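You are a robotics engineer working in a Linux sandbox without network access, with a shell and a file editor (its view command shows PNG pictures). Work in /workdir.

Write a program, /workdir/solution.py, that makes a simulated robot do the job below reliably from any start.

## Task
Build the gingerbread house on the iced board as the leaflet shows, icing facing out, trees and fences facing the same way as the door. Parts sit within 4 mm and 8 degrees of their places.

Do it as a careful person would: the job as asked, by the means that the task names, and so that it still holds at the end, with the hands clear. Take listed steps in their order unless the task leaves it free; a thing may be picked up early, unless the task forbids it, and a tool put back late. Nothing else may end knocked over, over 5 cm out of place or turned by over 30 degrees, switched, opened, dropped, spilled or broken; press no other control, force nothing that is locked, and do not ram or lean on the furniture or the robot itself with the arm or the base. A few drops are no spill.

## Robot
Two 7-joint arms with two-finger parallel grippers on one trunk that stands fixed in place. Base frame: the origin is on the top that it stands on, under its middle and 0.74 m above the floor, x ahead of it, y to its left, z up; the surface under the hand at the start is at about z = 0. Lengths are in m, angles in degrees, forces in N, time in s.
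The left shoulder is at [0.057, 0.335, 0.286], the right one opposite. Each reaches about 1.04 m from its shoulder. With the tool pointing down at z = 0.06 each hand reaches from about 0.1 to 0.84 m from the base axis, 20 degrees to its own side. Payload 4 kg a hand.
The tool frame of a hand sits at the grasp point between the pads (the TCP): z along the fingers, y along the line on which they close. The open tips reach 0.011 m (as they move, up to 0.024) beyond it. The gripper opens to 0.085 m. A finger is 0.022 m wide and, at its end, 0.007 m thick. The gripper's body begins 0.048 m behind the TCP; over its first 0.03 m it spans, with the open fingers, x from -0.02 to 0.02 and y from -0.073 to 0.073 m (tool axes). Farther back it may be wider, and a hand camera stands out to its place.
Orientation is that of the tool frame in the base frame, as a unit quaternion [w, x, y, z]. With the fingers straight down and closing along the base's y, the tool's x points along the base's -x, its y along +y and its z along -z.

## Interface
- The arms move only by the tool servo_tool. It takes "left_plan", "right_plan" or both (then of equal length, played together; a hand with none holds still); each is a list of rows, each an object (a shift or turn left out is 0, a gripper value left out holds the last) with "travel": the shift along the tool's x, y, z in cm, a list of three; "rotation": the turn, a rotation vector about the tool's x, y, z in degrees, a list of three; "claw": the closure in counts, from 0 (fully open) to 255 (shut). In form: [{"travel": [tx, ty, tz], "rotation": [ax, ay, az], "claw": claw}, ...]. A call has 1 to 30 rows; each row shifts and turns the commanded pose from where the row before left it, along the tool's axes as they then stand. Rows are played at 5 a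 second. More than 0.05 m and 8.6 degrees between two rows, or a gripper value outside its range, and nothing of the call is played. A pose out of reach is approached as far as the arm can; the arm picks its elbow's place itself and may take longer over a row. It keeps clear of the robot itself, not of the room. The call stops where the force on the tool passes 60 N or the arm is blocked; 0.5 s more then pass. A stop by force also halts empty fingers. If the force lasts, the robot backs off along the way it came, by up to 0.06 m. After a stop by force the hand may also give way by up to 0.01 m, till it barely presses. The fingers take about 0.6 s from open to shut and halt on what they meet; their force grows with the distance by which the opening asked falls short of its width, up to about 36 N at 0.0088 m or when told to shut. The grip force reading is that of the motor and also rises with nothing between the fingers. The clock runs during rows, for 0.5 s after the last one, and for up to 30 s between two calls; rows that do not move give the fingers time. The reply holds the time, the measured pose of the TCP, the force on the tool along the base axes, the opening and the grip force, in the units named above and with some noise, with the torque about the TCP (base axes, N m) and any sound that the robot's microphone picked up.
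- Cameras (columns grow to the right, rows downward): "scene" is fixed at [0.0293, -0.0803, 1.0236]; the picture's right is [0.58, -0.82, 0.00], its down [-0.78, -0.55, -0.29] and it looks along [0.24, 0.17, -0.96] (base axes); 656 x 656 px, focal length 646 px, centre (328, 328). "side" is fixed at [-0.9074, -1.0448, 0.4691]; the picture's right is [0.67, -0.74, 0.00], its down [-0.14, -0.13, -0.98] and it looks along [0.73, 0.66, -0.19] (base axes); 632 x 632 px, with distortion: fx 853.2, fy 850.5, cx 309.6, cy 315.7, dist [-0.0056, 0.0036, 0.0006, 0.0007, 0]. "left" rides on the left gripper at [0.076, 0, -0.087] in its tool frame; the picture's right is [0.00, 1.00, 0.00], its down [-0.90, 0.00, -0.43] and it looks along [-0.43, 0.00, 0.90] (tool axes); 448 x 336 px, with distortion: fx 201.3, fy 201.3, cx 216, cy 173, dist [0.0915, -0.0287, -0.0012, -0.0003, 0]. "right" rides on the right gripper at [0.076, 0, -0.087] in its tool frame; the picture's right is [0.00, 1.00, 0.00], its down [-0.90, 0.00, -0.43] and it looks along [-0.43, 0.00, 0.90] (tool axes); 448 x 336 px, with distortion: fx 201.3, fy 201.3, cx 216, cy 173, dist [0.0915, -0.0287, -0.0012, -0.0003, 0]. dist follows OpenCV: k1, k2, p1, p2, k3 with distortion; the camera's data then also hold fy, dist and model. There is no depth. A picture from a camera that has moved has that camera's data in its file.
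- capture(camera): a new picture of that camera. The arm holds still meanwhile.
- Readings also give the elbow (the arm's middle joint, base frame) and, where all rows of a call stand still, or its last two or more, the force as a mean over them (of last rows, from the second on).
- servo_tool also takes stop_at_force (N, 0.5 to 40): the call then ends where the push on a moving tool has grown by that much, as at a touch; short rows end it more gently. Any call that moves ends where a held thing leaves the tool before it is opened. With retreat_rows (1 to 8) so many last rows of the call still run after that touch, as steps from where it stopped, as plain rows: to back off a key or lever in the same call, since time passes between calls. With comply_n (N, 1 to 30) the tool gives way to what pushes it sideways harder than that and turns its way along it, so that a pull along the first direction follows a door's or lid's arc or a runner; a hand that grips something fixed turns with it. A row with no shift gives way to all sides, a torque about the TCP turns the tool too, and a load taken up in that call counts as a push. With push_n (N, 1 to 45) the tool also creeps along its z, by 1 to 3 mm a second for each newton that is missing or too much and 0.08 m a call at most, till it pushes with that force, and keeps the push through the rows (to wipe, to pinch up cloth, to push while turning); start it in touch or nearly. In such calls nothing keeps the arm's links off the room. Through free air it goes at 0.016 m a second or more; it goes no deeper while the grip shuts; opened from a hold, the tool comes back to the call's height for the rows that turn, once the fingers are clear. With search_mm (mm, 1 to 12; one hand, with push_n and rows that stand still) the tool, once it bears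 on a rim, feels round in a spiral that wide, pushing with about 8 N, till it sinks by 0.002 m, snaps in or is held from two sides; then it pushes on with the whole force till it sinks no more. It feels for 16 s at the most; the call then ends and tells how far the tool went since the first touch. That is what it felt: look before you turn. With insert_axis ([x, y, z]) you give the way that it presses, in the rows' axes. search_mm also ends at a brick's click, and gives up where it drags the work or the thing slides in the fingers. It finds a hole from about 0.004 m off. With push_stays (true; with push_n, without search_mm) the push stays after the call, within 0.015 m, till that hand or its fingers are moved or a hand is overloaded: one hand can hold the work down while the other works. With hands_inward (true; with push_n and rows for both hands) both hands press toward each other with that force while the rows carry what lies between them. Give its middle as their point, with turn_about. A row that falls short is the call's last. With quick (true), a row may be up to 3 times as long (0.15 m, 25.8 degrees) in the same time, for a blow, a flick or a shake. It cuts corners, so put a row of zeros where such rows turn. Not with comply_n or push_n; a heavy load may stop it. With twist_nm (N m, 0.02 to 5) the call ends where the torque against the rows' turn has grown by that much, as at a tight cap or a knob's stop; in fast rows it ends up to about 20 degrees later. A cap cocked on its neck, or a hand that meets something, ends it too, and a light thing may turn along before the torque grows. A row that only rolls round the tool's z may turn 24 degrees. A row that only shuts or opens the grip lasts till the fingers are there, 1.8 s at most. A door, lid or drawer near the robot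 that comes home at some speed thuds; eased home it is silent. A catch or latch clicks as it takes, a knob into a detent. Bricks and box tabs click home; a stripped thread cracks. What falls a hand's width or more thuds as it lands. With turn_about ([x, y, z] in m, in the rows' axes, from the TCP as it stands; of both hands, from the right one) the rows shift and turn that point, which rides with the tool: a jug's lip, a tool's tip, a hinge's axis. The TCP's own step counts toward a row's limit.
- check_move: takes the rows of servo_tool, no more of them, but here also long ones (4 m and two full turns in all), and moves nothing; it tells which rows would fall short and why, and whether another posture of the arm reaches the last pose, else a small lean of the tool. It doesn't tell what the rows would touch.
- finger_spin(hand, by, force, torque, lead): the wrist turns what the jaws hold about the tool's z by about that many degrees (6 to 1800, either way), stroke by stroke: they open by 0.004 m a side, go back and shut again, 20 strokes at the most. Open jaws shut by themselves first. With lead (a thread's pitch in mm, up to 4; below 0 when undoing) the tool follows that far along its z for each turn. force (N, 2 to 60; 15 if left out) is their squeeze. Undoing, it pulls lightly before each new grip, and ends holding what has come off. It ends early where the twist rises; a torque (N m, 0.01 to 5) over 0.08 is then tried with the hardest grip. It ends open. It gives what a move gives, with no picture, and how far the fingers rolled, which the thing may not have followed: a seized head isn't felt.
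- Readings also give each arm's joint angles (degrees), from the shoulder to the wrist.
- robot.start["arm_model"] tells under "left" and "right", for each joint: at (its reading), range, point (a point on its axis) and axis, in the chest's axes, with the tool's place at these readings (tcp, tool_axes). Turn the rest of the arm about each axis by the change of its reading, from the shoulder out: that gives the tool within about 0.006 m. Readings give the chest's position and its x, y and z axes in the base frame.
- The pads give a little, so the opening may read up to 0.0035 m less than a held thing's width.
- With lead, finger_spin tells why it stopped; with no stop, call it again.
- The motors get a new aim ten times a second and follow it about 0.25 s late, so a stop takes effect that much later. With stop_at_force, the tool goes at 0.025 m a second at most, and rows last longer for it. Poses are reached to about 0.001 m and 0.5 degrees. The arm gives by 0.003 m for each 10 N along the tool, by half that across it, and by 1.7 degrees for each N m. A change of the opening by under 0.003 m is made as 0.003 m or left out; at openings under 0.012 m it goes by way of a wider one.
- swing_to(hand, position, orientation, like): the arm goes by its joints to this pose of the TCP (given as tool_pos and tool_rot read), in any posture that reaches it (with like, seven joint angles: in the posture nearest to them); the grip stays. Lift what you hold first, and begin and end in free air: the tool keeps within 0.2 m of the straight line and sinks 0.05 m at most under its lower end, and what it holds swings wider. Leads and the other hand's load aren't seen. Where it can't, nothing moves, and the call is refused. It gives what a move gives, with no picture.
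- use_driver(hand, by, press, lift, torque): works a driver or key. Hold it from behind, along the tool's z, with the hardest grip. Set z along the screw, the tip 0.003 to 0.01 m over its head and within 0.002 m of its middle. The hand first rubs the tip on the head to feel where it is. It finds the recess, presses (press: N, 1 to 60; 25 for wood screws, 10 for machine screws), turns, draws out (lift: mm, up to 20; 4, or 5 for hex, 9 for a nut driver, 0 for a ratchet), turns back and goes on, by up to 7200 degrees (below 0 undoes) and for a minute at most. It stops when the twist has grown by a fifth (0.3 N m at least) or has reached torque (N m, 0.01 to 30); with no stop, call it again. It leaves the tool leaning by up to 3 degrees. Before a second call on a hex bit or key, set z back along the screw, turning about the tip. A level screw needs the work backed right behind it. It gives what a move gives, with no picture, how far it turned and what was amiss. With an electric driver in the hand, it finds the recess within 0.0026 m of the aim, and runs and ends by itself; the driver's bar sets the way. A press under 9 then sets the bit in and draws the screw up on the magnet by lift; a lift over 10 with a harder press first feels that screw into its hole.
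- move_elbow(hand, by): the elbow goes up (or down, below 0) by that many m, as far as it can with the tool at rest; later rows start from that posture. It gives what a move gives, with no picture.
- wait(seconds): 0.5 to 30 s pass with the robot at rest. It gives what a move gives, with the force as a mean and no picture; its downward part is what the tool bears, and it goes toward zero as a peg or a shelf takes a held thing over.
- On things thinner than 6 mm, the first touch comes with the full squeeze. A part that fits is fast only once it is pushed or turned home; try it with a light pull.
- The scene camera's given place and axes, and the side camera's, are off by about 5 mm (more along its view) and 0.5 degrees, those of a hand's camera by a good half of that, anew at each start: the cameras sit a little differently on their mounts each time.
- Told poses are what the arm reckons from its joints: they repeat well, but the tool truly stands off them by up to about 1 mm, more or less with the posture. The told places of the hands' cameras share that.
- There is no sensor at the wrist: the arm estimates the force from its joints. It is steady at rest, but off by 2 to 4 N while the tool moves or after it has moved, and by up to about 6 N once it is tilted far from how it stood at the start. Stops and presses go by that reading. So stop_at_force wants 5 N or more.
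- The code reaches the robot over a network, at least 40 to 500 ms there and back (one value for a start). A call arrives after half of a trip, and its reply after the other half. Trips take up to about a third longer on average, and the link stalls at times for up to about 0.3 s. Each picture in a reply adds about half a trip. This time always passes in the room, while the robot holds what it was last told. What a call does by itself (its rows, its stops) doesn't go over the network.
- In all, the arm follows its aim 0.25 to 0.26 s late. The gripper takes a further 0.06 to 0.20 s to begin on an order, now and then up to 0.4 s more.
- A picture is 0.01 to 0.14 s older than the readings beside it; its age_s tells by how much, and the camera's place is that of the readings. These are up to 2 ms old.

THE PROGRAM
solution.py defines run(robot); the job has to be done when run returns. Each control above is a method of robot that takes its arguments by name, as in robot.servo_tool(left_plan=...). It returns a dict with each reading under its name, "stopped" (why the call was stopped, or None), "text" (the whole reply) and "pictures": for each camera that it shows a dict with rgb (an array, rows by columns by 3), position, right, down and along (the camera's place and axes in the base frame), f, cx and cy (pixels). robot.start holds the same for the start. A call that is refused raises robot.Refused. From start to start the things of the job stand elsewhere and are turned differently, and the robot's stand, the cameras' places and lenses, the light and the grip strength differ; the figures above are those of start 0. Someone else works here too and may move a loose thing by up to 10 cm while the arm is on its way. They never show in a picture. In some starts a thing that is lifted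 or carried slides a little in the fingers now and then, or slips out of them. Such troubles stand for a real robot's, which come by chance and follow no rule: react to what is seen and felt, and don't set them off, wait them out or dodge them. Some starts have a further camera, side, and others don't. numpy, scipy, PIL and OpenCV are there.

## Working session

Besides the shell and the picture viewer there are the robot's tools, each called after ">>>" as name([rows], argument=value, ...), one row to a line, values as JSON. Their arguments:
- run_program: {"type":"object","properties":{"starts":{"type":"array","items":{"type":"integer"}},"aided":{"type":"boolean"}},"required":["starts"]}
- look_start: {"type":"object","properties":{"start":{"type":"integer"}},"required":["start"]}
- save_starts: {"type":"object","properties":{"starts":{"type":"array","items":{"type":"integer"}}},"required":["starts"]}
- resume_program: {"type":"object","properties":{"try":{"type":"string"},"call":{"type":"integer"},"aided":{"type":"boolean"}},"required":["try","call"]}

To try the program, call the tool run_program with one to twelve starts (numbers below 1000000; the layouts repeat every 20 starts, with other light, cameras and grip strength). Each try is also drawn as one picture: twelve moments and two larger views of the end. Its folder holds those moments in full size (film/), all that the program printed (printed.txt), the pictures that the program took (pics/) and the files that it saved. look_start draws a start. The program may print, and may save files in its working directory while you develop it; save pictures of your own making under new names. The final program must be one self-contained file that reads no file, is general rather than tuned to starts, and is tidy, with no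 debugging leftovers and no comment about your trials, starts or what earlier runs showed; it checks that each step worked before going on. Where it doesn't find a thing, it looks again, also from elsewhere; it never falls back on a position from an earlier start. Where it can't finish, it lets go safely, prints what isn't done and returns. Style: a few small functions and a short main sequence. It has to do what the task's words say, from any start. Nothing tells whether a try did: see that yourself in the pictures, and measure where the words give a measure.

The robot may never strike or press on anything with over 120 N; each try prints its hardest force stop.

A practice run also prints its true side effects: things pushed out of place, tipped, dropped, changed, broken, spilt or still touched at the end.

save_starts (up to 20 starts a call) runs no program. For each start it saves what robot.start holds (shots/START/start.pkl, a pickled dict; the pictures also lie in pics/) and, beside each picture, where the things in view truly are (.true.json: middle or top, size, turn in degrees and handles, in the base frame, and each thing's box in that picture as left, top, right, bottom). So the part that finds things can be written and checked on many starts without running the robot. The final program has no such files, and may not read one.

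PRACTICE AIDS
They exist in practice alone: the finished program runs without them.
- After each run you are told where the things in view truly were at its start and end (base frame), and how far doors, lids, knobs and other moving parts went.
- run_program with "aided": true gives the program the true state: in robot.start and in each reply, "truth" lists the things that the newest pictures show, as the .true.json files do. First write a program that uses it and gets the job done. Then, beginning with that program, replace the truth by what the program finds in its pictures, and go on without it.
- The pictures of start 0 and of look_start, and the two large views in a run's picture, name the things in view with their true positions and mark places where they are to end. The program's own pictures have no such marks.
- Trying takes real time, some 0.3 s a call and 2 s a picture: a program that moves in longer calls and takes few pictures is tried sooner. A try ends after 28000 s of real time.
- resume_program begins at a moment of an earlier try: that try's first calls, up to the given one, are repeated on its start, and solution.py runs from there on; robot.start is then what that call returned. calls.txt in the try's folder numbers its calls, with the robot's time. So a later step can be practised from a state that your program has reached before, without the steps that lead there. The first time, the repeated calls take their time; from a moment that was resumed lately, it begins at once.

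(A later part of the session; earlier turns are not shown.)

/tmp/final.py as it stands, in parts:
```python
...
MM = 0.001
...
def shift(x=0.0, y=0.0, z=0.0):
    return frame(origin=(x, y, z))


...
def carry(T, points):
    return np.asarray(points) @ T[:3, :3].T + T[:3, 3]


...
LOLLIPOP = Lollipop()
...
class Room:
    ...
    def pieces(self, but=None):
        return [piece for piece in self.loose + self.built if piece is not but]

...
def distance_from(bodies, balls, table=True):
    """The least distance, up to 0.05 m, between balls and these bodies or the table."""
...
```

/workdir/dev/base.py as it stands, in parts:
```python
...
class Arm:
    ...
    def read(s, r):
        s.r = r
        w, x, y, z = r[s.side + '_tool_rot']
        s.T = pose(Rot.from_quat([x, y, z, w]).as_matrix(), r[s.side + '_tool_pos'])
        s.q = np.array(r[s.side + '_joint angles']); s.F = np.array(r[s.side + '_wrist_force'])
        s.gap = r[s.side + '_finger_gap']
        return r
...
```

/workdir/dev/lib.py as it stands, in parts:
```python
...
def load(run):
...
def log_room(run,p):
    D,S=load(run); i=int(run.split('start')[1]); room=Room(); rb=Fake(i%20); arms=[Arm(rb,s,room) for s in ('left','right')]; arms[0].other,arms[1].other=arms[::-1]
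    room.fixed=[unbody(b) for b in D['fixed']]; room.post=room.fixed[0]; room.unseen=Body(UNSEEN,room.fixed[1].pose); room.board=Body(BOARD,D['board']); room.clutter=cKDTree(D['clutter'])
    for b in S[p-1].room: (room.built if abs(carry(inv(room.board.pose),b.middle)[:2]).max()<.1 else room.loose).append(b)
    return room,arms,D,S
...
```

>>> run_program(starts=[161,122,124,128,130,133,135,139])

```text
start 161: the program ran to its end; ended at 2458 s after 1061 calls; force stops 0; side effects: none; picture: runs/075_start161/film.png
truly, at the start (base frame, m): iced board middle [0.239, -0.138, 0.009], turned -88.0 degrees; door gable middle [0.371, 0.052, 0.059], turned -94.0 degrees; window gable middle [0.381, 0.192, 0.059], turned -94.0 degrees; gingerbread wall middle [0.321, 0.196, 0.038], turned -94.0 degrees; biscuit tree middle [0.289, -0.318, 0.041], turned -85.0 degrees; biscuit fence middle [0.232, -0.352, 0.025], turned -85.0 degrees; gingerbread wall middle [0.311, 0.056, 0.038], turned -94.0 degrees; biscuit tree middle [0.296, -0.394, 0.041], turned -85.0 degrees; biscuit fence middle [0.241, -0.451, 0.025], turned -85.0 degrees; red lollipop middle [0.393, -0.328, 0.008], turned -68.0 degrees; roof slab middle [0.056, 0.182, 0.012], turned -15.0 degrees; roof slab middle [0.184, 0.031, 0.012], turned -77.0 degrees; biscuit chimney middle [0.404, -0.4, 0.019], turned -86.0 degrees; gingerbread leaflet middle [0.529, -0.13, 0.133], turned -90.0 degrees; chilled dough log middle [0.315, -0.55, 0.04], turned -90.0 degrees; biscuit rack middle [0.267, -0.399, 0.009], turned -85.0 degrees
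truly, at the end (base frame, m): iced board middle [0.239, -0.138, 0.009], turned -88.0 degrees; door gable middle [0.229, -0.138, 0.059], turned -88.0 degrees; window gable middle [0.319, -0.135, 0.059], turned 92.0 degrees; biscuit tree middle [0.185, -0.073, 0.041], turned -88.0 degrees; biscuit fence middle [0.143, -0.088, 0.025], turned -88.0 degrees; gingerbread wall middle [0.273, -0.095, 0.038], turned -178.0 degrees; biscuit tree middle [0.189, -0.205, 0.041], turned -88.0 degrees; biscuit fence middle [0.146, -0.192, 0.025], turned -88.0 degrees; red lollipop middle [0.187, -0.165, 0.04], turned 44.0 degrees; roof slab middle [0.289, -0.17, 0.098], turned 92.0 degrees; roof slab middle [0.273, -0.102, 0.098], turned -88.0 degrees; biscuit chimney middle [0.307, -0.165, 0.11], turned -41.0 degrees; piston rod middle [0.175, -0.64, 0.05], turned -90.0 degrees; star disc middle [0.175, -0.568, 0.033], turned -90.0 degrees; clear barrel middle [0.315, -0.64, 0.05], turned -90.0 degrees; parts holder middle [0.175, -0.6, 0.016], turned -90.0 degrees
 602 #259 p71   !! right stopped in row 8 (right hand): the force on the tool changed by as much as was asked;
 602 #259 p71   FELT -0.0 piece z 0.8 [186.3  31.7  18. ] ypr [-166.9  -15.2  180. ]
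 694 #307 p81   !! right stopped in row 9 (right hand): the force on the tool changed by as much as was asked;
 694 #307 p81   FELT 0.3 piece z 0.6 [ 56.  179.9  18.1] ypr [-104.9   15.  -179.9]
lollipop: dropped by the test
1336 #603 p146   MISSING lollipop
lollipop: no lollipop is to be found
1956 #853 p217   MISSING roof slab
2042 #890 p232   MISSING chimney
2159 #937 p250   MISSING roof slab
2246 #974 p265   MISSING chimney
2362 #1021 p283   MISSING roof slab
2449 #1058 p298   MISSING chimney
2457 #1061 p298 cpu 571
The house is built.

start 122: the program ran to its end; ended at 1688 s after 829 calls; force stops 0; side effects: none; picture: runs/075_start122/film.png
truly, at the start (base frame, m): iced board middle [0.228, -0.131, 0.009], turned -97.0 degrees; door gable middle [0.353, 0.076, 0.059], turned -96.0 degrees; window gable middle [0.367, 0.216, 0.059], turned -96.0 degrees; gingerbread wall middle [0.307, 0.222, 0.038], turned -96.0 degrees; biscuit tree middle [0.297, -0.314, 0.041], turned -102.0 degrees; biscuit fence middle [0.233, -0.33, 0.025], turned -102.0 degrees; gingerbread wall middle [0.293, 0.082, 0.038], turned -96.0 degrees; biscuit tree middle [0.282, -0.389, 0.041], turned -102.0 degrees; biscuit fence middle [0.213, -0.428, 0.025], turned -102.0 degrees; red lollipop middle [0.429, -0.382, 0.008], turned 82.0 degrees; roof slab middle [0.157, 0.186, 0.012], turned -88.0 degrees; roof slab middle [0.169, 0.042, 0.012], turned -83.0 degrees; biscuit chimney middle [0.056, -0.204, 0.019], turned 21.0 degrees; chilled dough log middle [0.315, -0.55, 0.04], turned -90.0 degrees; clear barrel middle [0.315, -0.64, 0.05], turned -90.0 degrees; gingerbread leaflet middle [0.519, -0.117, 0.133], turned -92.0 degrees
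truly, at the end (base frame, m): iced board middle [0.228, -0.131, 0.009], turned -97.0 degrees; door gable middle [0.218, -0.129, 0.059], turned -98.0 degrees; window gable middle [0.308, -0.142, 0.059], turned 83.0 degrees; gingerbread wall middle [0.258, -0.177, 0.038], turned -7.0 degrees; biscuit tree middle [0.185, -0.058, 0.041], turned -97.0 degrees; biscuit fence middle [0.141, -0.067, 0.025], turned -97.0 degrees; gingerbread wall middle [0.268, -0.094, 0.038], turned 173.0 degrees; biscuit tree middle [0.168, -0.189, 0.041], turned -97.0 degrees; biscuit fence middle [0.128, -0.17, 0.025], turned -97.0 degrees; red lollipop middle [0.173, -0.15, 0.04], turned 140.0 degrees; roof slab middle [0.258, -0.17, 0.098], turned -98.0 degrees; roof slab middle [0.267, -0.101, 0.098], turned -98.0 degrees; biscuit chimney middle [0.262, -0.135, 0.128], turned 82.0 degrees; piston rod middle [0.175, -0.64, 0.05], turned -90.0 degrees; star disc middle [0.175, -0.568, 0.033], turned -90.0 degrees; clear barrel middle [0.315, -0.64, 0.05], turned -90.0 degrees
 484 #244 p71   !! right stopped in row 7 (right hand): the force on the tool changed by as much as was asked;
 484 #244 p71   FELT 1.0 piece z 0.4 [167.7  41.9  16.1] ypr [  6.5  -0.1 180. ]
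 586 #308 p81   !! right stopped in row 8 (right hand): the force on the tool changed by as much as was asked;
 586 #308 p81   FELT 0.3 piece z 0.8 [158.4 187.2  18.4] ypr [  1.8  15.1 179.9]
lollipop: dropped by the test
1353 #655 p151   !! left stopped in row 1 (left hand): the force on the tool changed by as much as was asked; 
1688 #829 p190 cpu 646
The house is built.

start 124: the program ran to its end; ended at 1668 s after 783 calls; force stops 0; side effects: none; picture: runs/075_start124/film.png
truly, at the start (base frame, m): iced board middle [0.391, -0.034, 0.009], turned -85.0 degrees; door gable middle [0.404, 0.189, 0.059], turned -90.0 degrees; window gable middle [0.403, 0.329, 0.059], turned -90.0 degrees; gingerbread wall middle [0.343, 0.328, 0.038], turned -90.0 degrees; biscuit tree middle [0.381, -0.213, 0.041], turned -85.0 degrees; biscuit fence middle [0.324, -0.246, 0.025], turned -85.0 degrees; gingerbread wall middle [0.344, 0.188, 0.038], turned -90.0 degrees; biscuit tree middle [0.388, -0.289, 0.041], turned -85.0 degrees; biscuit fence middle [0.332, -0.346, 0.025], turned -85.0 degrees; red lollipop middle [0.513, -0.325, 0.008], turned 113.0 degrees; roof slab middle [0.242, 0.359, 0.012], turned -156.0 degrees; roof slab middle [0.23, 0.174, 0.012], turned 136.0 degrees; biscuit chimney middle [0.183, -0.325, 0.019], turned 82.0 degrees; biscuit rack middle [0.374, 0.258, 0.009], turned -90.0 degrees; gingerbread leaflet middle [0.629, -0.03, 0.133], turned -90.0 degrees; biscuit rack middle [0.358, -0.294, 0.009], turned -85.0 degrees
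truly, at the end (base frame, m): iced board middle [0.391, -0.034, 0.009], turned -85.0 degrees; door gable middle [0.381, -0.035, 0.059], turned -85.0 degrees; window gable middle [0.471, -0.027, 0.059], turned 95.0 degrees; gingerbread wall middle [0.43, -0.072, 0.038], turned 5.0 degrees; biscuit tree middle [0.334, 0.027, 0.041], turned -85.0 degrees; biscuit fence middle [0.324, -0.246, 0.025], turned -85.0 degrees; gingerbread wall middle [0.422, 0.01, 0.038], turned -175.0 degrees; biscuit tree middle [0.346, -0.105, 0.041], turned -85.0 degrees; biscuit fence middle [0.332, -0.346, 0.025], turned -85.0 degrees; red lollipop middle [0.337, -0.061, 0.052], turned 63.0 degrees; roof slab middle [0.43, -0.065, 0.098], turned -85.0 degrees; roof slab middle [0.423, 0.003, 0.098], turned 95.0 degrees; biscuit chimney middle [0.427, -0.031, 0.128], turned 95.0 degrees; piston rod middle [0.275, -0.54, 0.05], turned -90.0 degrees; star disc middle [0.275, -0.468, 0.033], turned -90.0 degrees; parts holder middle [0.275, -0.5, 0.016], turned -90.0 degrees
 555 #258 p71   !! right stopped in row 9 (right hand): the force on the tool changed by as much as was asked;
 555 #258 p71   FELT 0.4 piece z 0.5 [229.1 172.2  17.8] ypr [ 45.4 -14.9 180. ]
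 673 #327 p81   !! right stopped in row 8 (right hand): the force on the tool changed by as much as was asked;
 673 #327 p81   FELT 0.7 piece z 0.2 [242.6 357.4  18. ] ypr [-66.2  14.9 180. ]
1084 #522 p125   !! right stopped in row 1 (right hand): the force on the tool changed by as much as was asked
lollipop: dropped by the test
1269 #607 p146   MISSING lollipop
lollipop: no lollipop is to be found
1382 #651 p161   MISSING lollipop
lollipop: no lollipop is to be found
1472 #694 p176   MISSING lollipop
lollipop: no lollipop is to be found
1568 #737 p191   MISSING lollipop
lollipop: no lollipop is to be found
1652 #780 p206   MISSING lollipop
lollipop: no lollipop is to be found
1668 #783 p206 cpu 237
Not done: lollipop, left fence, right fence

start 128: the program ran to its end; ended at 1595 s after 772 calls; force stops 0; side effects: none; picture: runs/075_start128/film.png
truly, at the start (base frame, m): iced board middle [0.362, -0.12, 0.009], turned -89.0 degrees; door gable middle [0.464, 0.089, 0.059], turned -91.0 degrees; window gable middle [0.466, 0.229, 0.059], turned -91.0 degrees; gingerbread wall middle [0.406, 0.23, 0.038], turned -91.0 degrees; biscuit tree middle [0.415, -0.282, 0.041], turned -90.0 degrees; biscuit fence middle [0.355, -0.31, 0.025], turned -90.0 degrees; gingerbread wall middle [0.404, 0.09, 0.038], turned -91.0 degrees; biscuit tree middle [0.415, -0.358, 0.041], turned -90.0 degrees; biscuit fence middle [0.355, -0.41, 0.025], turned -90.0 degrees; red lollipop middle [0.195, -0.311, 0.008], turned -103.0 degrees; roof slab middle [0.185, 0.226, 0.012], turned -18.0 degrees; roof slab middle [0.134, 0.051, 0.012], turned 63.0 degrees; biscuit chimney middle [0.484, -0.28, 0.019], turned -174.0 degrees; gingerbread leaflet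 middle [0.617, -0.174, 0.133], turned -91.0 degrees; biscuit rack middle [0.385, -0.36, 0.009], turned -90.0 degrees; biscuit rack middle [0.435, 0.159, 0.009], turned -91.0 degrees
truly, at the end (base frame, m): iced board middle [0.362, -0.12, 0.009], turned -89.0 degrees; door gable middle [0.352, -0.119, 0.059], turned -89.0 degrees; window gable middle [0.442, -0.118, 0.059], turned 91.0 degrees; gingerbread wall middle [0.398, -0.16, 0.038], turned 1.0 degrees; biscuit tree middle [0.308, -0.055, 0.041], turned -89.0 degrees; biscuit fence middle [0.355, -0.31, 0.025], turned -90.0 degrees; gingerbread wall middle [0.396, -0.077, 0.038], turned -179.0 degrees; biscuit tree middle [0.312, -0.186, 0.041], turned -89.0 degrees; biscuit fence middle [0.355, -0.41, 0.025], turned -90.0 degrees; red lollipop middle [0.313, -0.152, 0.052], turned 76.0 degrees; roof slab middle [0.398, -0.153, 0.098], turned 91.0 degrees; roof slab middle [0.397, -0.084, 0.098], turned 91.0 degrees; biscuit chimney middle [0.397, -0.12, 0.128], turned -89.0 degrees; piston rod middle [0.275, -0.64, 0.05], turned -90.0 degrees; star disc middle [0.275, -0.568, 0.033], turned -90.0 degrees; parts holder middle [0.275, -0.6, 0.016], turned -90.0 degrees
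 506 #242 p71   !! left stopped in row 8 (left hand): the force on the tool changed by as much as was asked; t
 506 #242 p71   FELT 0.4 piece z 0.7 [134.7  51.4  18.3] ypr [-27.   14.9 180. ]
 610 #305 p81   !! right stopped in row 10 (right hand): the force on the tool changed by as much as was asked
 610 #305 p81   FELT 0.1 piece z 0.9 [183.4 226.2  18.2] ypr [-108.    15.1 -180. ]
lollipop: dropped by the test
1197 #598 p146   MISSING lollipop
lollipop: no lollipop is to be found
1287 #641 p161   MISSING lollipop
lollipop: no lollipop is to be found
1388 #684 p176   MISSING lollipop
lollipop: no lollipop is to be found
1471 #725 p191   MISSING lollipop
lollipop: no lollipop is to be found
1566 #769 p206   MISSING lollipop
lollipop: no lollipop is to be found
1595 #772 p206 cpu 291
Not done: lollipop, left fence, right fence

start 130: the program ran to its end; ended at 1510 s after 757 calls; force stops 0; side effects: none; picture: runs/075_start130/film.png
truly, at the start (base frame, m): iced board middle [0.404, 0.02, 0.009], turned -90.0 degrees; door gable middle [0.453, 0.205, 0.059], turned -91.0 degrees; window gable middle [0.456, 0.345, 0.059], turned -91.0 degrees; gingerbread wall middle [0.396, 0.347, 0.038], turned -91.0 degrees; biscuit tree middle [0.405, -0.136, 0.041], turned -104.0 degrees; biscuit fence middle [0.34, -0.148, 0.025], turned -104.0 degrees; gingerbread wall middle [0.393, 0.207, 0.038], turned -91.0 degrees; biscuit tree middle [0.386, -0.209, 0.041], turned -104.0 degrees; biscuit fence middle [0.315, -0.245, 0.025], turned -104.0 degrees; red lollipop middle [0.349, -0.359, 0.008], turned -11.0 degrees; roof slab middle [0.226, 0.352, 0.012], turned -136.0 degrees; roof slab middle [0.134, 0.179, 0.012], turned -106.0 degrees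; biscuit chimney middle [0.475, -0.339, 0.019], turned 5.0 degrees; chilled dough log middle [0.415, -0.4, 0.04], turned -90.0 degrees; biscuit rack middle [0.357, -0.204, 0.009], turned -104.0 degrees; clear barrel middle [0.415, -0.49, 0.05], turned -90.0 degrees
truly, at the end (base frame, m): iced board middle [0.404, 0.02, 0.009], turned -90.0 degrees; door gable middle [0.393, 0.021, 0.059], turned -90.0 degrees; window gable middle [0.484, 0.019, 0.059], turned 90.0 degrees; gingerbread wall middle [0.439, -0.021, 0.038], turned 0.0 degrees; biscuit tree middle [0.352, 0.086, 0.041], turned -90.0 degrees; biscuit fence middle [0.339, -0.148, 0.025], turned -104.0 degrees; gingerbread wall middle [0.438, 0.061, 0.038], turned 180.0 degrees; biscuit tree middle [0.352, -0.046, 0.041], turned -90.0 degrees; biscuit fence middle [0.315, -0.245, 0.025], turned -104.0 degrees; red lollipop middle [0.381, -0.016, 0.026], turned -132.0 degrees; roof slab middle [0.439, -0.014, 0.098], turned -91.0 degrees; roof slab middle [0.439, 0.054, 0.098], turned 89.0 degrees; biscuit chimney middle [0.438, 0.02, 0.128], turned 89.0 degrees; piston rod middle [0.275, -0.49, 0.05], turned -90.0 degrees; white piston middle [0.275, -0.73, 0.014], turned -90.0 degrees; press foot middle [0.365, -0.62, 0.013], turned -90.0 degrees
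 535 #256 p71   !! right stopped in row 7 (right hand): the force on the tool changed by as much as was asked;
 535 #256 p71   FELT 1.1 piece z -0.2 [134.2 179.   18.1] ypr [ 164.1  -15.1 -180. ]
 657 #329 p81   !! right stopped in row 7 (right hand): the force on the tool changed by as much as was asked;
 657 #329 p81   FELT 1.4 piece z -0.2 [226.8 350.6  18.5] ypr [ -46.    15.2 -180. ]
lollipop: dropped by the test
1146 #591 p144   MISSING lollipop
lollipop: no lollipop is to be found
1234 #632 p159   MISSING lollipop
lollipop: no lollipop is to be found
1318 #672 p174   MISSING lollipop
lollipop: no lollipop is to be found
1412 #713 p189   MISSING lollipop
lollipop: no lollipop is to be found
1493 #754 p204   MISSING lollipop
lollipop: no lollipop is to be found
1510 #757 p204 cpu 216
Not done: lollipop, left fence, right fence

start 133: the program ran to its end; ended at 1822 s after 748 calls; force stops 0; side effects: none; picture: runs/075_start133/film.png
truly, at the start (base frame, m): iced board middle [0.333, -0.031, 0.009], turned -85.0 degrees; door gable middle [0.474, 0.164, 0.059], turned -95.0 degrees; window gable middle [0.485, 0.304, 0.059], turned -95.0 degrees; gingerbread wall middle [0.425, 0.309, 0.038], turned -95.0 degrees; biscuit tree middle [0.432, -0.224, 0.041], turned -83.0 degrees; biscuit fence middle [0.376, -0.259, 0.025], turned -83.0 degrees; gingerbread wall middle [0.414, 0.169, 0.038], turned -95.0 degrees; biscuit tree middle [0.442, -0.299, 0.041], turned -83.0 degrees; biscuit fence middle [0.389, -0.358, 0.025], turned -83.0 degrees; red lollipop middle [0.175, -0.178, 0.008], turned -103.0 degrees; roof slab middle [0.301, 0.328, 0.012], turned 115.0 degrees; roof slab middle [0.274, 0.176, 0.012], turned -111.0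 degrees; biscuit chimney middle [0.21, -0.35, 0.019], turned 93.0 degrees; biscuit rack middle [0.412, -0.305, 0.009], turned -83.0 degrees; biscuit rack middle [0.449, 0.237, 0.009], turned -95.0 degrees; gingerbread leaflet middle [0.629, -0.03, 0.133], turned -90.0 degrees
truly, at the end (base frame, m): iced board middle [0.333, -0.031, 0.009], turned -85.0 degrees; door gable middle [0.323, -0.032, 0.059], turned -85.0 degrees; window gable middle [0.414, -0.024, 0.059], turned 95.0 degrees; gingerbread wall middle [0.371, -0.069, 0.038], turned 5.0 degrees; biscuit tree middle [0.276, 0.029, 0.041], turned -85.0 degrees; biscuit fence middle [0.235, 0.012, 0.025], turned -85.0 degrees; gingerbread wall middle [0.366, 0.013, 0.038], turned -175.0 degrees; biscuit tree middle [0.287, -0.102, 0.041], turned -85.0 degrees; biscuit fence middle [0.244, -0.091, 0.025], turned -85.0 degrees; red lollipop middle [0.284, -0.062, 0.04], turned -70.0 degrees; roof slab middle [0.37, -0.062, 0.098], turned -85.0 degrees; roof slab middle [0.365, 0.006, 0.098], turned -85.0 degrees; biscuit chimney middle [0.368, -0.028, 0.128], turned 95.0 degrees; piston rod middle [0.275, -0.54, 0.05], turned -90.0 degrees; star disc middle [0.275, -0.468, 0.033], turned -90.0 degrees; parts holder middle [0.275, -0.5, 0.016], turned -90.0 degrees
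 590 #251 p71   !! right stopped in row 8 (right hand): the force on the tool changed by as much as was asked;
 590 #251 p71   FELT -0.3 piece z 1.0 [272.4 177.6  18. ] ypr [ 158.8   15.  -179.9]
 739 #319 p81   !! right stopped in row 11 (right hand): the force on the tool changed by as much as was asked
 739 #319 p81   FELT 0.1 piece z 0.8 [299.3 326.9  18.1] ypr [  24.5  -15.1 -180. ]
lollipop: dropped by the test
1822 #748 p185 cpu 226
The house is built.

start 135: the program ran to its end; ended at 1716 s after 834 calls; force stops 0; side effects: none; picture: runs/075_start135/film.png
truly, at the start (base frame, m): iced board middle [0.336, -0.081, 0.009], turned -84.0 degrees; door gable middle [0.413, 0.135, 0.059], turned -88.0 degrees; window gable middle [0.408, 0.275, 0.059], turned -88.0 degrees; gingerbread wall middle [0.348, 0.273, 0.038], turned -88.0 degrees; biscuit tree middle [0.363, -0.258, 0.041], turned -86.0 degrees; biscuit fence middle [0.305, -0.29, 0.025], turned -86.0 degrees; gingerbread wall middle [0.353, 0.133, 0.038], turned -88.0 degrees; biscuit tree middle [0.368, -0.333, 0.041], turned -86.0 degrees; biscuit fence middle [0.312, -0.39, 0.025], turned -86.0 degrees; red lollipop middle [0.406, -0.283, 0.008], turned -153.0 degrees; roof slab middle [0.17, 0.221, 0.012], turned -142.0 degrees; roof slab middle [0.149, 0.101, 0.012], turned -95.0 degrees; biscuit chimney middle [0.188, -0.312, 0.019], turned 147.0 degrees; gingerbread leaflet middle [0.579, -0.08, 0.133], turned -90.0 degrees; biscuit rack middle [0.38, 0.204, 0.009], turned -88.0 degrees; biscuit rack middle [0.338, -0.338, 0.009], turned -86.0 degrees
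truly, at the end (base frame, m): iced board middle [0.336, -0.081, 0.009], turned -84.0 degrees; door gable middle [0.326, -0.082, 0.059], turned -85.0 degrees; window gable middle [0.416, -0.073, 0.059], turned 96.0 degrees; gingerbread wall middle [0.375, -0.118, 0.038], turned 6.0 degrees; biscuit tree middle [0.278, -0.02, 0.041], turned -85.0 degrees; biscuit fence middle [0.238, -0.038, 0.025], turned -84.0 degrees; gingerbread wall middle [0.367, -0.036, 0.038], turned -174.0 degrees; biscuit tree middle [0.291, -0.151, 0.041], turned -85.0 degrees; biscuit fence middle [0.248, -0.141, 0.025], turned -84.0 degrees; red lollipop middle [0.287, -0.112, 0.04], turned -51.0 degrees; roof slab middle [0.375, -0.111, 0.098], turned 96.0 degrees; roof slab middle [0.368, -0.043, 0.098], turned -85.0 degrees; biscuit chimney middle [0.372, -0.077, 0.128], turned 95.0 degrees; piston rod middle [0.225, -0.59, 0.05], turned -90.0 degrees; star disc middle [0.225, -0.518, 0.033], turned -90.0 degrees; parts holder middle [0.225, -0.55, 0.016], turned -90.0 degrees
 559 #269 p71   !! right stopped in row 8 (right hand): the force on the tool changed by as much as was asked;
 559 #269 p71   FELT 0.6 piece z 0.5 [148.3 101.4  15.8] ypr [  -5.4   -0.1 -180. ]
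 661 #335 p81   !! right stopped in row 9 (right hand): the force on the tool changed by as much as was asked;
 661 #335 p81   FELT 0.5 piece z 0.5 [170.1 222.1  16. ] ypr [ -52.    -0.1 -179.9]
1026 #534 p125   !! right stopped in row 2 (right hand): the force on the tool changed by as much as was asked
lollipop: the fingers met something beside the lollipop
lollipop: dropped by the test
1446 #676 p167   !! right stopped in row 3 (right hand): the force on the tool changed by as much as was asked
1455 #686 p171   !! right stopped in row 3 (right hand): the force on the tool changed by as much as was asked
1462 #696 p175   !! right stopped in row 4 (right hand): the force on the tool changed by as much as was asked
1716 #834 p212 cpu 278
The house is built.

start 139: the program ran to its end; ended at 1446 s after 776 calls; force stops 0; side effects: none; picture: runs/075_start139/film.png
truly, at the start (base frame, m): iced board middle [0.399, -0.038, 0.009], turned -89.0 degrees; door gable middle [0.455, 0.176, 0.059], turned -98.0 degrees; window gable middle [0.474, 0.315, 0.059], turned -98.0 degrees; gingerbread wall middle [0.415, 0.323, 0.038], turned -98.0 degrees; biscuit tree middle [0.415, -0.182, 0.041], turned -90.0 degrees; biscuit fence middle [0.355, -0.21, 0.025], turned -90.0 degrees; gingerbread wall middle [0.395, 0.185, 0.038], turned -98.0 degrees; biscuit tree middle [0.415, -0.258, 0.041], turned -90.0 degrees; biscuit fence middle [0.355, -0.31, 0.025], turned -90.0 degrees; red lollipop middle [0.236, -0.383, 0.008], turned 136.0 degrees; roof slab middle [0.28, 0.329, 0.012], turned 100.0 degrees; roof slab middle [0.274, 0.128, 0.012], turned -71.0 degrees; biscuit chimney middle [0.17, -0.195, 0.019], turned -98.0 degrees; biscuit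 rack middle [0.435, 0.25, 0.009], turned -98.0 degrees; biscuit rack middle [0.385, -0.26, 0.009], turned -90.0 degrees; gingerbread leaflet middle [0.629, -0.03, 0.133], turned -90.0 degrees
truly, at the end (base frame, m): iced board middle [0.399, -0.038, 0.009], turned -89.0 degrees; door gable middle [0.389, -0.038, 0.059], turned -89.0 degrees; window gable middle [0.479, -0.037, 0.059], turned 91.0 degrees; gingerbread wall middle [0.435, -0.079, 0.038], turned 1.0 degrees; biscuit tree middle [0.346, 0.027, 0.041], turned -89.0 degrees; biscuit fence middle [0.304, 0.013, 0.025], turned -89.0 degrees; gingerbread wall middle [0.434, 0.004, 0.038], turned -179.0 degrees; biscuit tree middle [0.348, -0.105, 0.041], turned -89.0 degrees; biscuit fence middle [0.306, -0.091, 0.025], turned -89.0 degrees; red lollipop middle [0.347, -0.064, 0.04], turned -105.0 degrees; roof slab middle [0.435, -0.072, 0.098], turned 90.0 degrees; roof slab middle [0.433, -0.003, 0.098], turned -90.0 degrees; biscuit chimney middle [0.434, -0.037, 0.128], turned -90.0 degrees; piston rod middle [0.275, -0.54, 0.05], turned -90.0 degrees; star disc middle [0.275, -0.468, 0.033], turned -90.0 degrees; parts holder middle [0.275, -0.5, 0.016], turned -90.0 degrees
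 514 #267 p71   !! right stopped in row 8 (right hand): the force on the tool changed by as much as was asked;
 514 #267 p71   FELT 0.9 piece z 0.4 [273.  127.2  18.3] ypr [-160.8   15.2  179.9]
 616 #335 p81   !! right stopped in row 8 (right hand): the force on the tool changed by as much as was asked;
 616 #335 p81   FELT 0.9 piece z 0.3 [279.8 328.7  16.2] ypr [   9.4    0.2 -180. ]
lollipop: dropped by the test
1446 #776 p185 cpu 192
The house is built.
```

```bash
cd /workdir; awk '/DROPPED/{f=1} f' runs/075_start161/say.txt | grep -v "  board \|pinch\|\[poised\|\[in\]\|\[seated\|   at \|\[lifted\|\[entry\|\[around\|\[shut\|\[open" | cut -c1-175 | head -120
```

```text
1223 #554 p131 DROPPED
1223 #554 p131 TROUBLE dropped by the test
1336 #603 p146 board [ 239.3 -137.7   18.7] ypr [-88.2   0.   -0. ] 1965/2002
1336 #603 p146   found fence [ 233.2 -351.9    7.2] ypr [-84.7   0.   -0. ] 0.88 
1336 #603 p146   found fence [ 242.1 -451.6    6.7] ypr [-84.6   0.   -0. ] 0.87 
1336 #603 p146   MISSING lollipop
1336 #603 p146 TROUBLE no lollipop is to be found
1431 #642 p161 board [ 239.2 -137.5   19. ] ypr [-88.2   0.   -0. ] 2018/2065
1431 #642 p161   found fence [ 233.1 -351.6    7.4] ypr [-84.7   0.    0. ] 0.89 
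1431 #642 p161   found fence [ 242.2 -451.3    6.3] ypr [-84.8   0.   -0. ] 0.89 
1431 #642 p161   found lollipop [ 176.2 -151.7   22.4] ypr [-39.9  82.    2.2] 0.82 
1454 #645 p162   refit lollipop [0.1 0.  0.2] ypr [-0. -0.  0.] 48/54 
1454 #645 p162   PLACED lollipop [ 30.1  -24.48 -33.71]
1454 #645 p162   plan left cost 7.5 tilt 20 [-9.9  0.1 21.3] ypr [-180.  -78.   -0.] [ 94.  34.  14. 112.  16.  21. -56.] [  98.   30.   26.  133.    3.   33. -136.]
1508 #654 p163   refit lollipop [ 0.2 -0.8 -0.2] ypr [-0.  -0.  -0.5] 49/55 
1537 #667 p164   refit lollipop [ 0.2  0.3 -0.5] ypr [-0.   0.   0.3] 66/66 
1537 #667 p164   plan left cost 8.5 tilt 44 [31.6  0.  61.2] ypr [-180.  -38. -180.] [-35.  50. -38. 142. -21.  22. 144.] [ 99.  32.   8. 123.  92.  24.  44.]
1564 #672 p165   refit lollipop [-0.2 -0.5 -0.1] ypr [ 0.   0.  -0.1] 66/66 
1586 #680 p165 REFUSED 27 [-56.2   2.6   7.  113.1  -0.3  64.3  63.1] [ -73.   36.  -64.  133.  -23.   57. -118.]
1601 #683 p165   watch [ 0.02 -0.15  0.11] [ -69.   41.  -60.  134.  -21.   50. -117.]
1601 #685 p167   regard lollipop [1.6 1.3 1.4] ypr [-0.  0.  1.] 83/91 
1604 #688 p169   regard lollipop [ 0.5 -0.4  0.7] ypr [ 0.  -1.2 -0.4] 65/91 
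1610 #694 p171   regard lollipop [-0.4 -0.3 -0.4] ypr [ 0.   0.2 -0.3] 60/69 
1613 #697 p173   regard lollipop [-0.1 -0.   0.2] ypr [ 0.  -0.   0.3] 46/55 
1620 #701 p175   regard lollipop [ 0.4  0.3 -0.1] ypr [ 0.1 -1.1 -0.4] 77/85 
1620 #701 p175   LEAN [-0.8   0.33 57.18]
1620 #701 p175   PLACED lollipop [-0.36  0.79  0.18]
1620 #701 p175   PLACED lollipop [-0.36  0.79  0.18]
1620 #701 p175   TRUE 
1620 #701 p175 STEP left fence
1641 #710 p176   refit fence [ 0.1  0.2 -0. ] ypr [ 0. -0. -0.] 50/56 
1641 #710 p176   face True icing 0.73 red 0.00
1641 #710 p176   PLACED left fence 278.4 mm 3.5 deg [266.2  81.5   0.4] ypr [ 3.5 -0.   0. ]
1641 #710 p176   plan left cost 10.1 tilt 8 [-16.6   0.   44.9] ypr [  0.  -8. 180.] [75. 62.  1. 45. -2. 65. 10.] [ 79.  32.   0. 108.  -1.  37.  11.]
1669 #719 p177   refit fence [-0.6 -0.1  0. ] ypr [ 1. -0. -0.] 43/68 
1698 #730 p177   watch [0.17 0.16 0.1 ] [56. 35. -1. 95.  9. 72. 24.]
1698 #732 p179   regard fence [-0.2 -0.2 -0.5] ypr [-0.   0.3  0. ] 69/72 
1702 #735 p181   regard fence [ 0.3 -0.3  1. ] ypr [-0.  -0.2 -0. ] 51/55 
1710 #742 p183   regard fence [-1.   0.1  0.7] ypr [0.  0.8 0. ] 31/31 
1713 #745 p185   regard fence [ 0.2 -0.2 -0.2] ypr [-0.  -1.3  0. ] 27/27 
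1717 #749 p187   regard fence [ 0.2  0.2 -0.9] ypr [0.4 0.7 0.7] 107/109 
1717 #749 p187   PLACED left fence 0.5 mm 0.7 deg [0.1 0.1 0.5] ypr [ 0.3 -0.4  0.5]
1717 #749 p187   PLACED left fence 0.5 mm 0.7 deg [0.1 0.1 0.5] ypr [ 0.3 -0.4  0.5]
1717 #749 p187   TRUE 
1717 #749 p187 STEP right fence
1749 #759 p188   refit fence [-0.1  1.2  0. ] ypr [0. 0. 0.] 54/55 
1749 #759 p188   face True icing 0.67 red 0.00
1749 #759 p188   PLACED right fence 276.2 mm 3.4 deg [262.1  87.3  -0.7] ypr [ 3.4 -0.  -0. ]
1749 #759 p188   plan left cost 14.4 tilt 16 [-20.9   0.   42.3] ypr [  0. -16. 180.] [ 77.  78.  17.   9. -19.  77.  11.] [79. 38. -0. 97. -2. 34. 10.]
1776 #768 p189   refit fence [-1.4  0.   0. ] ypr [ 0.9 -0.  -0. ] 61/71 
1813 #782 p189   watch [0.16 0.03 0.12] [ 17.  36.   8. 111. -12.  76. 100.]
1813 #784 p191   regard fence [-0.6 -0.3  0.6] ypr [-0.  0.  0.] 66/66 
1816 #787 p193   regard fence [ 0.2 -0.3  1.1] ypr [-0.  -0.5 -0. ] 32/32 
1825 #794 p195   regard fence [-1.5  0.1 -0. ] ypr [0.  3.3 0. ] 13/13 
1828 #797 p197   regard fence [-0.  -0.3 -0.2] ypr [-0.  -0.9  0. ] 6/6 
1832 #801 p199   regard fence [0.3 0.1 0. ] ypr [-0.1  0.6  0.4] 103/103 
1832 #801 p199   PLACED right fence 1.1 mm 0.7 deg [-0.8  0.4  0.6] ypr [ 0.  -0.5  0.6]
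1832 #801 p199   PLACED right fence 1.1 mm 0.7 deg [-0.8  0.4  0.6] ypr [ 0.  -0.5  0.6]
1832 #801 p199   TRUE 
1873 #815 p202   over gable [-0.2 -0.2 -0. ] ypr [ 0.4  0.3 -0.3] 31/33 
1873 #815 p202   over gable [-0.4 -0.1 -0.4] ypr [0.2 0.2 0.1] 26/30 
1873 #815 p202   over wall [-0.9 -1.  -1.2] ypr [-0.3 -0.2 -3.2] 31/71 
1873 #815 p202   over wall [0. 0. 0.] ypr [ 0.  0. -0.] 0/0 
1873 #815 p202   over roof slab [-0.1  0.   0.3] ypr [ 0.1 -0.1 -0.3] 118/171 
1873 #815 p202   over roof slab [-0.6 -0.9 -1.5] ypr [-0.4 -0.  -0.3] 26/149 
1873 #815 p202   over chimney [ 1.  -0.1  1. ] ypr [-0.  -0.3 -0.3] 18/146 
1873 #815 p202   over tree [ 0.1 -0.6  0.7] ypr [ 0.6 -0.5 -0.8] 116/135 
1873 #815 p202   over tree [ 0.3  0.7 -0.1] ypr [-0.5  0.2  0.4] 114/136 
1873 #815 p202   over lollipop [ 0.5 -0.3 -0. ] ypr [ 0.   0.1 -0.1] 99/103 
1873 #815 p202   over fence [-0.6  0.2  0.4] ypr [-0.2  0.5  0.1] 149/149 
1873 #815 p202   over fence [ 0.2 -0.3  0.4] ypr [-0.1  0.2 -0.5] 136/138 
1873 #815 p202   PLACED left roof slab 1.3 mm 0.4 deg [-0.3 -1.3  0.4] ypr [-0.2 -0.1 -0.3]
1873 #815 p202   PLACED right roof slab 1.7 mm 4.0 deg [-0.2 -0.  -1.4] ypr [-0.  0.  4.]
1873 #815 p202   PLACED chimney 2.3 mm 1.7 deg [-0.   0.  -2.3] ypr [0.1 0.3 1.6]
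1873 #815 p202   PLACED lollipop [-0.1   0.25  0.14]
1873 #815 p202   AMISS ['right roof slab', 'chimney'] []
1956 #853 p217 board [ 239.1 -137.5   19.1] ypr [-88.2   0.    0. ] 1329/1373
1956 #853 p217   MISSING roof slab
2042 #890 p232 board [ 239.1 -137.5   19.1] ypr [-88.2   0.    0. ] 1309/1339
2042 #890 p232   MISSING chimney
2077 #900 p235   over gable [ 0.1  0.2 -0.1] ypr [ 0.  -0.1  0.2] 31/36 
2077 #900 p235   over gable [-0.  -0.  -0.2] ypr [0.  0.1 0.1] 26/30 
2077 #900 p235   over wall [-0.9 -1.4 -1.6] ypr [-0.7 -0.2 -3.2] 44/70 
2077 #900 p235   over wall [ 0.3 -0.8 -0.7] ypr [ 0.  -0.1 -3.8] 26/69 
2077 #900 p235   over roof slab [-0.1 -0.1 -0.1] ypr [ 0.1 -0.1 -0.1] 123/169 
2077 #900 p235   over tree [-0.   0.2  0.1] ypr [ 0.3 -0.   0. ] 118/135 
2077 #900 p235   over tree [-0.1  0.1  0.1] ypr [-0.3  0.2 -0.2] 117/134 
2077 #900 p235   over lollipop [-0.1 -0.3 -0. ] ypr [ 0.   0.1 -0.2] 94/101 
2077 #900 p235   over fence [-0.  0.  0.] ypr [0.  0.  0.1] 149/150 
2077 #900 p235   over fence [-0.1  0.  -0. ] ypr [0.  0.1 0. ] 135/139 
2077 #900 p235   over roof slab [-1.  -0.9 -1.3] ypr [-0.3 -0.1 -0.1] 24/147 
2077 #900 p235   over chimney [ 0.9 -0.1  1. ] ypr [-0.1 -0.3 -0.2] 17/145 
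2077 #900 p235   PLACED left roof slab 1.4 mm 0.5 deg [-0.4 -1.4  0.3] ypr [-0.1 -0.2 -0.4]
2077 #900 p235   PLACED lollipop [-0.19  0.17  0.1 ]
2077 #900 p235   PLACED right roof slab 1.8 mm 4.0 deg [ 0.3  0.4 -1.7] ypr [-0.  0.  4.]
2077 #900 p235   PLACED chimney 2.4 mm 1.6 deg [-0.   0.  -2.3] ypr [0.1 0.3 1.6]
2077 #900 p235   AMISS ['right roof slab', 'chimney'] []
2159 #937 p250 board [ 239.1 -137.6   19.2] ypr [-88.2   0.    0. ] 1336/1380
2159 #937 p250   MISSING roof slab
2246 #974 p265 board [ 239.1 -137.6   19.2] ypr [-88.2   0.1   0. ] 1300/1330
2246 #974 p265   MISSING chimney
2280 #984 p268   over gable [ 0.1 -0.1 -0.1] ypr [-0.1 -0.  -0.1] 31/33 
2280 #984 p268   over gable [-0.1  0.1 -0.1] ypr [-0.   0.   0.1] 26/30 
2280 #984 p268   over wall [-0.9 -1.  -1.1] ypr [-0.2 -0.1 -3.2] 33/71 
2280 #984 p268   over wall [0. 0. 0.] ypr [ 0.  0. -0.] 0/0 
2280 #984 p268   over roof slab [-0.   0.1  0. ] ypr [-0.   0.1  0.2] 109/167 
2280 #984 p268   over tree [ 0.1 -0.1 -0. ] ypr [ 0.1 -0.  -0. ] 116/135 
2280 #984 p268   over tree [ 0.  0. -0.] ypr [-0.1  0.   0.1] 113/134 
2280 #984 p268   over lollipop [-0.1  0.5 -0.1] ypr [0.  0.2 0.5] 96/100 
2280 #984 p268   over fence [ 0.1  0.1 -0.3] ypr [-0.1 -0.1  0.1] 149/150 
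2280 #984 p268   over fence [-0.1 -0.4 -0. ] ypr [-0.1  0.2 -0.9] 136/137 
2280 #984 p268   over roof slab [-0.3 -1.3 -0.8] ypr [-0.3 -0.  -0.7] 29/146 
2280 #984 p268   over chimney [ 1.  -0.1  1. ] ypr [ 0.  -0.3 -0.2] 16/145 
2280 #984 p268   PLACED left roof slab 1.4 mm 0.3 deg [-0.4 -1.3  0.4] ypr [-0.1 -0.1 -0.3]
2280 #984 p268   PLACED lollipop [-0.12  0.13  0.02]
2280 #984 p268   PLACED right roof slab 2.3 mm 4.0 deg [ 0.9  0.7 -2.1] ypr [-0.   0.1  4. ]
2280 #984 p268   PLACED chimney 2.4 mm 1.6 deg [-0.   0.  -2.3] ypr [0.1 0.3 1.6]
2280 #984 p268   AMISS ['right roof slab', 'chimney'] []
2362 #1021 p283 board [ 239.  -137.5   19.1] ypr [-88.2   0.1   0. ] 1332/1376
2362 #1021 p283   MISSING roof slab
```

View /workdir/runs/075_start161/film.png

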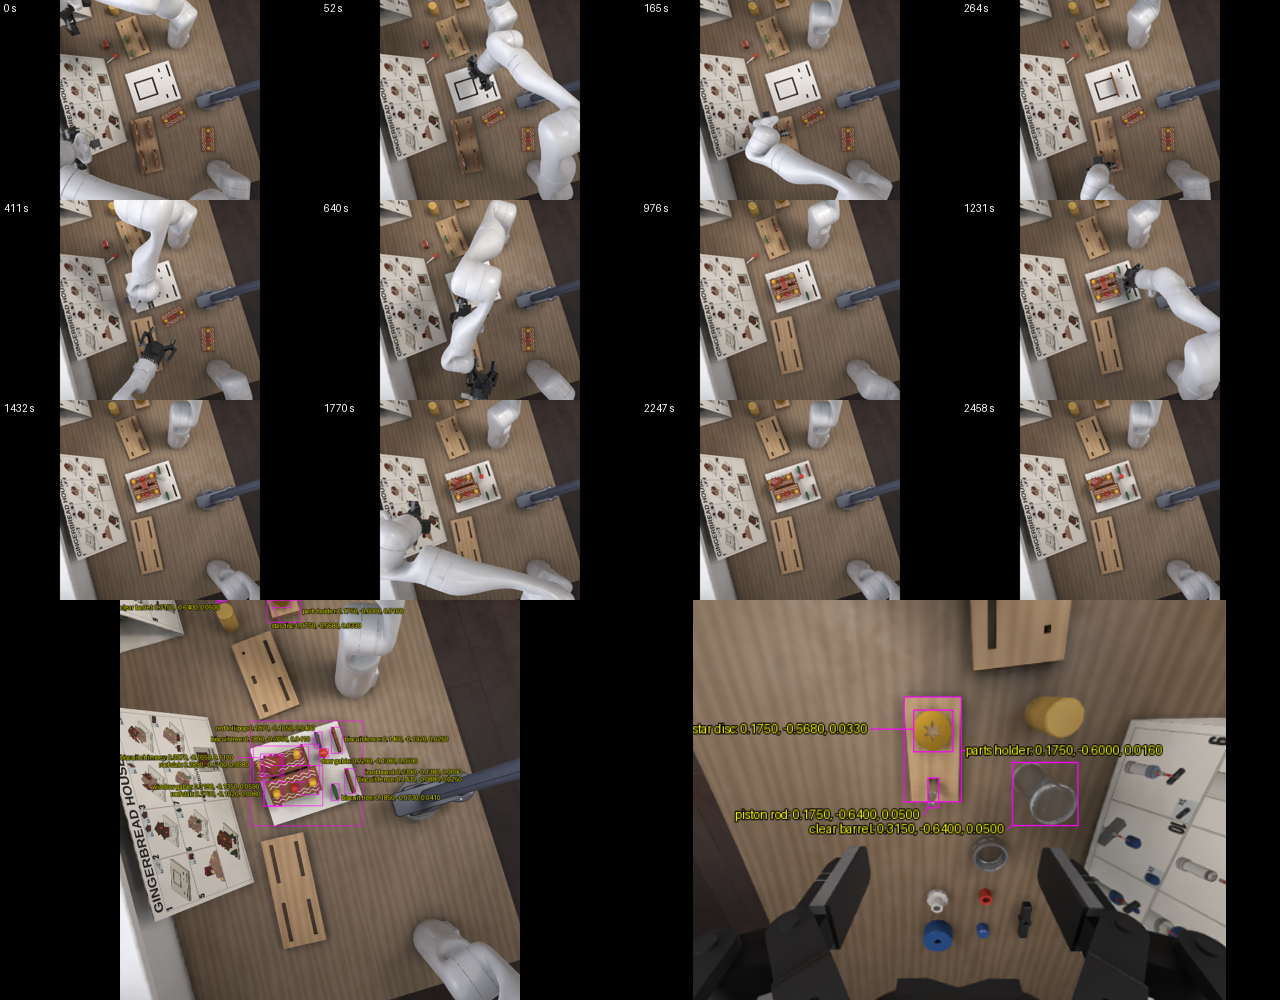

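```bash
cd /workdir/dev; cat pm.py; ls ../runs/075_start161/pics | awk -F_ '$1>=640 && $1<=690' | grep png | tr '\n' ' '; sed -n '645,686p' ../runs/075_start161/calls.txt | cut -c1-150
```

```text
import sys,cv2,numpy as np
run=sys.argv[1]; cols=int(sys.argv[2]); sc=float(sys.argv[3]); ims=[]
import glob
for n in sys.argv[4:]:
    f=glob.glob(f'/workdir/runs/{run}/pics/{int(n):03d}_*.png')[0]; im=cv2.imread(f); im=cv2.resize(im,(int(448*sc),int(336*sc)),interpolation=cv2.INTER_CUBIC)
    cv2.putText(im,f.split('/')[-1][:-4],(5,18),0,.6,(0,255,255),2); ims.append(im)
while len(ims)%cols: ims.append(ims[0]*0)
cv2.imwrite('/workdir/v/a.png',np.vstack([np.hstack(ims[i:i+cols]) for i in range(0,len(ims),cols)]))
641_right.png 646_right.png 648_right.png 650_right.png 652_right.png 654_right.png 656_right.png 658_scene.png 665_left.png 669_left.png 671_left.png 673_left.png 675_left.png 677_left.png 679_left.png 683_right.png 685_right.png 688_right.png 690_right.png 645 1454.0 s capture
646 1485.6 s servo_tool
647 1488.9 s swing_to
648 1492.0 s swing_to
649 1493.2 s servo_tool
650 1497.8 s swing_to
651 1502.2 s swing_to
652 1506.6 s swing_to
653 1508.5 s servo_tool
654 1508.9 s capture
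655 1511.8 s servo_tool
656 1513.2 s servo_tool
657 1515.2 s servo_tool
658 1517.5 s servo_tool
659 1523.2 s swing_to
660 1525.3 s servo_tool
661 1527.8 s servo_tool
662 1529.1 s servo_tool
663 1531.8 s servo_tool
664 1534.0 s servo_tool
665 1535.5 s swing_to
666 1536.8 s servo_tool
667 1537.2 s capture
668 1544.7 s servo_tool
669 1546.8 s servo_tool
670 1562.0 s swing_to
671 1564.2 s servo_tool
672 1564.7 s capture
673 1567.6 s servo_tool
674 1569.7 s servo_tool
675 1571.6 s servo_tool
676 1574.6 s servo_tool
677 1579.0 s swing_to
678 1583.3 s swing_to
679 1585.7 s servo_tool
680 1592.9 s swing_to
681 1598.5 s swing_to
682 1600.6 s servo_tool
683 1601.0 s capture
684 1601.5 s capture
685 1603.8 s servo_tool
686 1604.3 s capture
```

```bash
cd /workdir/dev; cat > lm.py <<'E'
import sys,cv2,pickle,numpy as np
D=pickle.load(open(f'/workdir/runs/{sys.argv[1]}/log.pkl','rb')); cols=int(sys.argv[2]); sc=float(sys.argv[3]); ims=[]
for n in map(int,sys.argv[4:]):
    d=D['shots'][n-1]; im=cv2.imdecode(d['png'],1)[...,::-1]
    if d['tag']=='scene': im=im[170:422,160:496]
    im=cv2.resize(im,(int(448*sc),int(336*sc)),interpolation=cv2.INTER_CUBIC); cv2.putText(im,f"p{n} {d['tag']}",(5,18),0,.6,(0,255,255),2); ims.append(im)
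while len(ims)%cols: ims.append(ims[0]*0)
cv2.imwrite('/workdir/v/a.png',np.vstack([np.hstack(ims[i:i+cols]) for i in range(0,len(ims),cols)]))
E
python lm.py 075_start161 3 1 162 163 164 165 166 167
```

```text
(no output)
```

View /workdir/v/a.png

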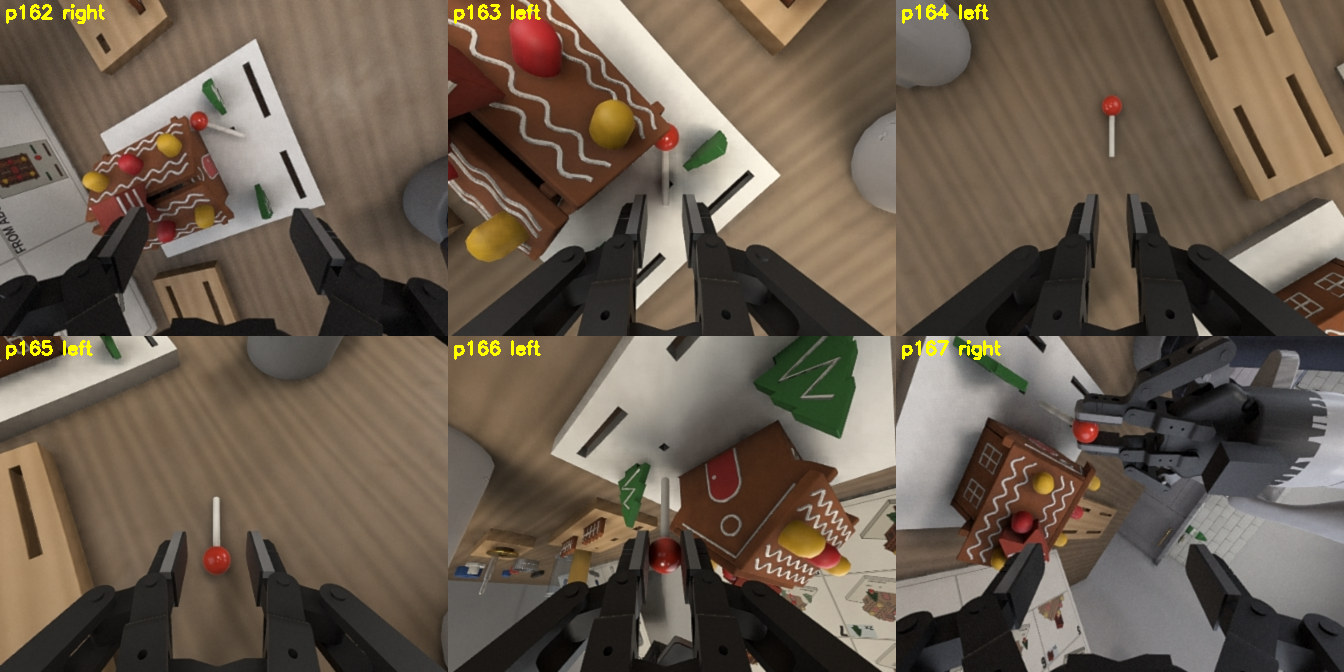

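```bash
cd /workdir/dev; cat > t68.py <<'E'
exec(open('lib.py').read())
room,arms,D,S=log_room('075_start161',163)
lol=[p for p in room.pieces() if p.shape is LOLLIPOP][0]
for h in range(0,110,10):
    pts=np.insert(carry(shift(z=h*MM)@lol.pose,LOLLIPOP.skin),3,0,1)
    print(h,[(p.shape.name,round(1000*distance_from([p],pts,False),1)) for p in room.pieces(lol) if distance_from([p],pts,False)<.004])
E
python t68.py; cd ..; grep -l "slipped\|not to be seen where" runs/*/printed.txt | while read f; do d=$(dirname $f); echo "== $d: $(grep -c 'slipped\|not to be seen where' $f) $(grep -m1 'slipped\|not to be seen where\|stopped' $f | cut -c1-100)"; done; grep -h "was stopped" runs/0[4-7]*/printed.txt | cut -c1-130 | sort | uniq -c; cd dev; python lm.py 075_start130 3 1 130 131 132 137 138 144
```

```text
0 []
10 []
20 [('gable', np.float64(1.1))]
30 [('gable', np.float64(-0.9)), ('roof slab', np.float64(-0.4))]
40 [('gable', np.float64(-0.2)), ('roof slab', np.float64(-2.3))]
50 [('gable', np.float64(3.2)), ('roof slab', np.float64(-2.5))]
60 [('roof slab', np.float64(2.0))]
70 []
80 []
90 []
100 []
== runs/012_start0: 2 left wall: the wall is not to be seen where it should be
== runs/012_start5: 2  233 #107 p36   !! left stopped in row 8 (left hand): the force on the tool changed by as much as wa
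== runs/015_start0: 3  617 #464 p158   !! right stopped in row 2 (right hand): the force on the tool changed by as much as
== runs/015_start5: 3  631 #361 p110   !! left stopped in row 2 (left hand): the force on the tool changed by as much as w
== runs/015_start6: 3 door gable: the gable is not to be seen where it should be
== runs/017_start5: 3 lollipop: the lollipop has slipped out
== runs/029_start27: 1 door gable: the gable is not to be seen where it should be
== runs/031_start37: 1 door gable: the gable has slipped out
== runs/042_start90: 1 left roof slab: the roof slab is not to be seen where it should be
== runs/050_start56: 1 lollipop: the lollipop is not to be seen where it should be
== runs/072_start161: 1 lollipop: the lollipop is not to be seen where it should be
      1 lollipop: the left arm was stopped: stopped (left hand): the held thing left the tool; the commanded pose is now the measured one
```

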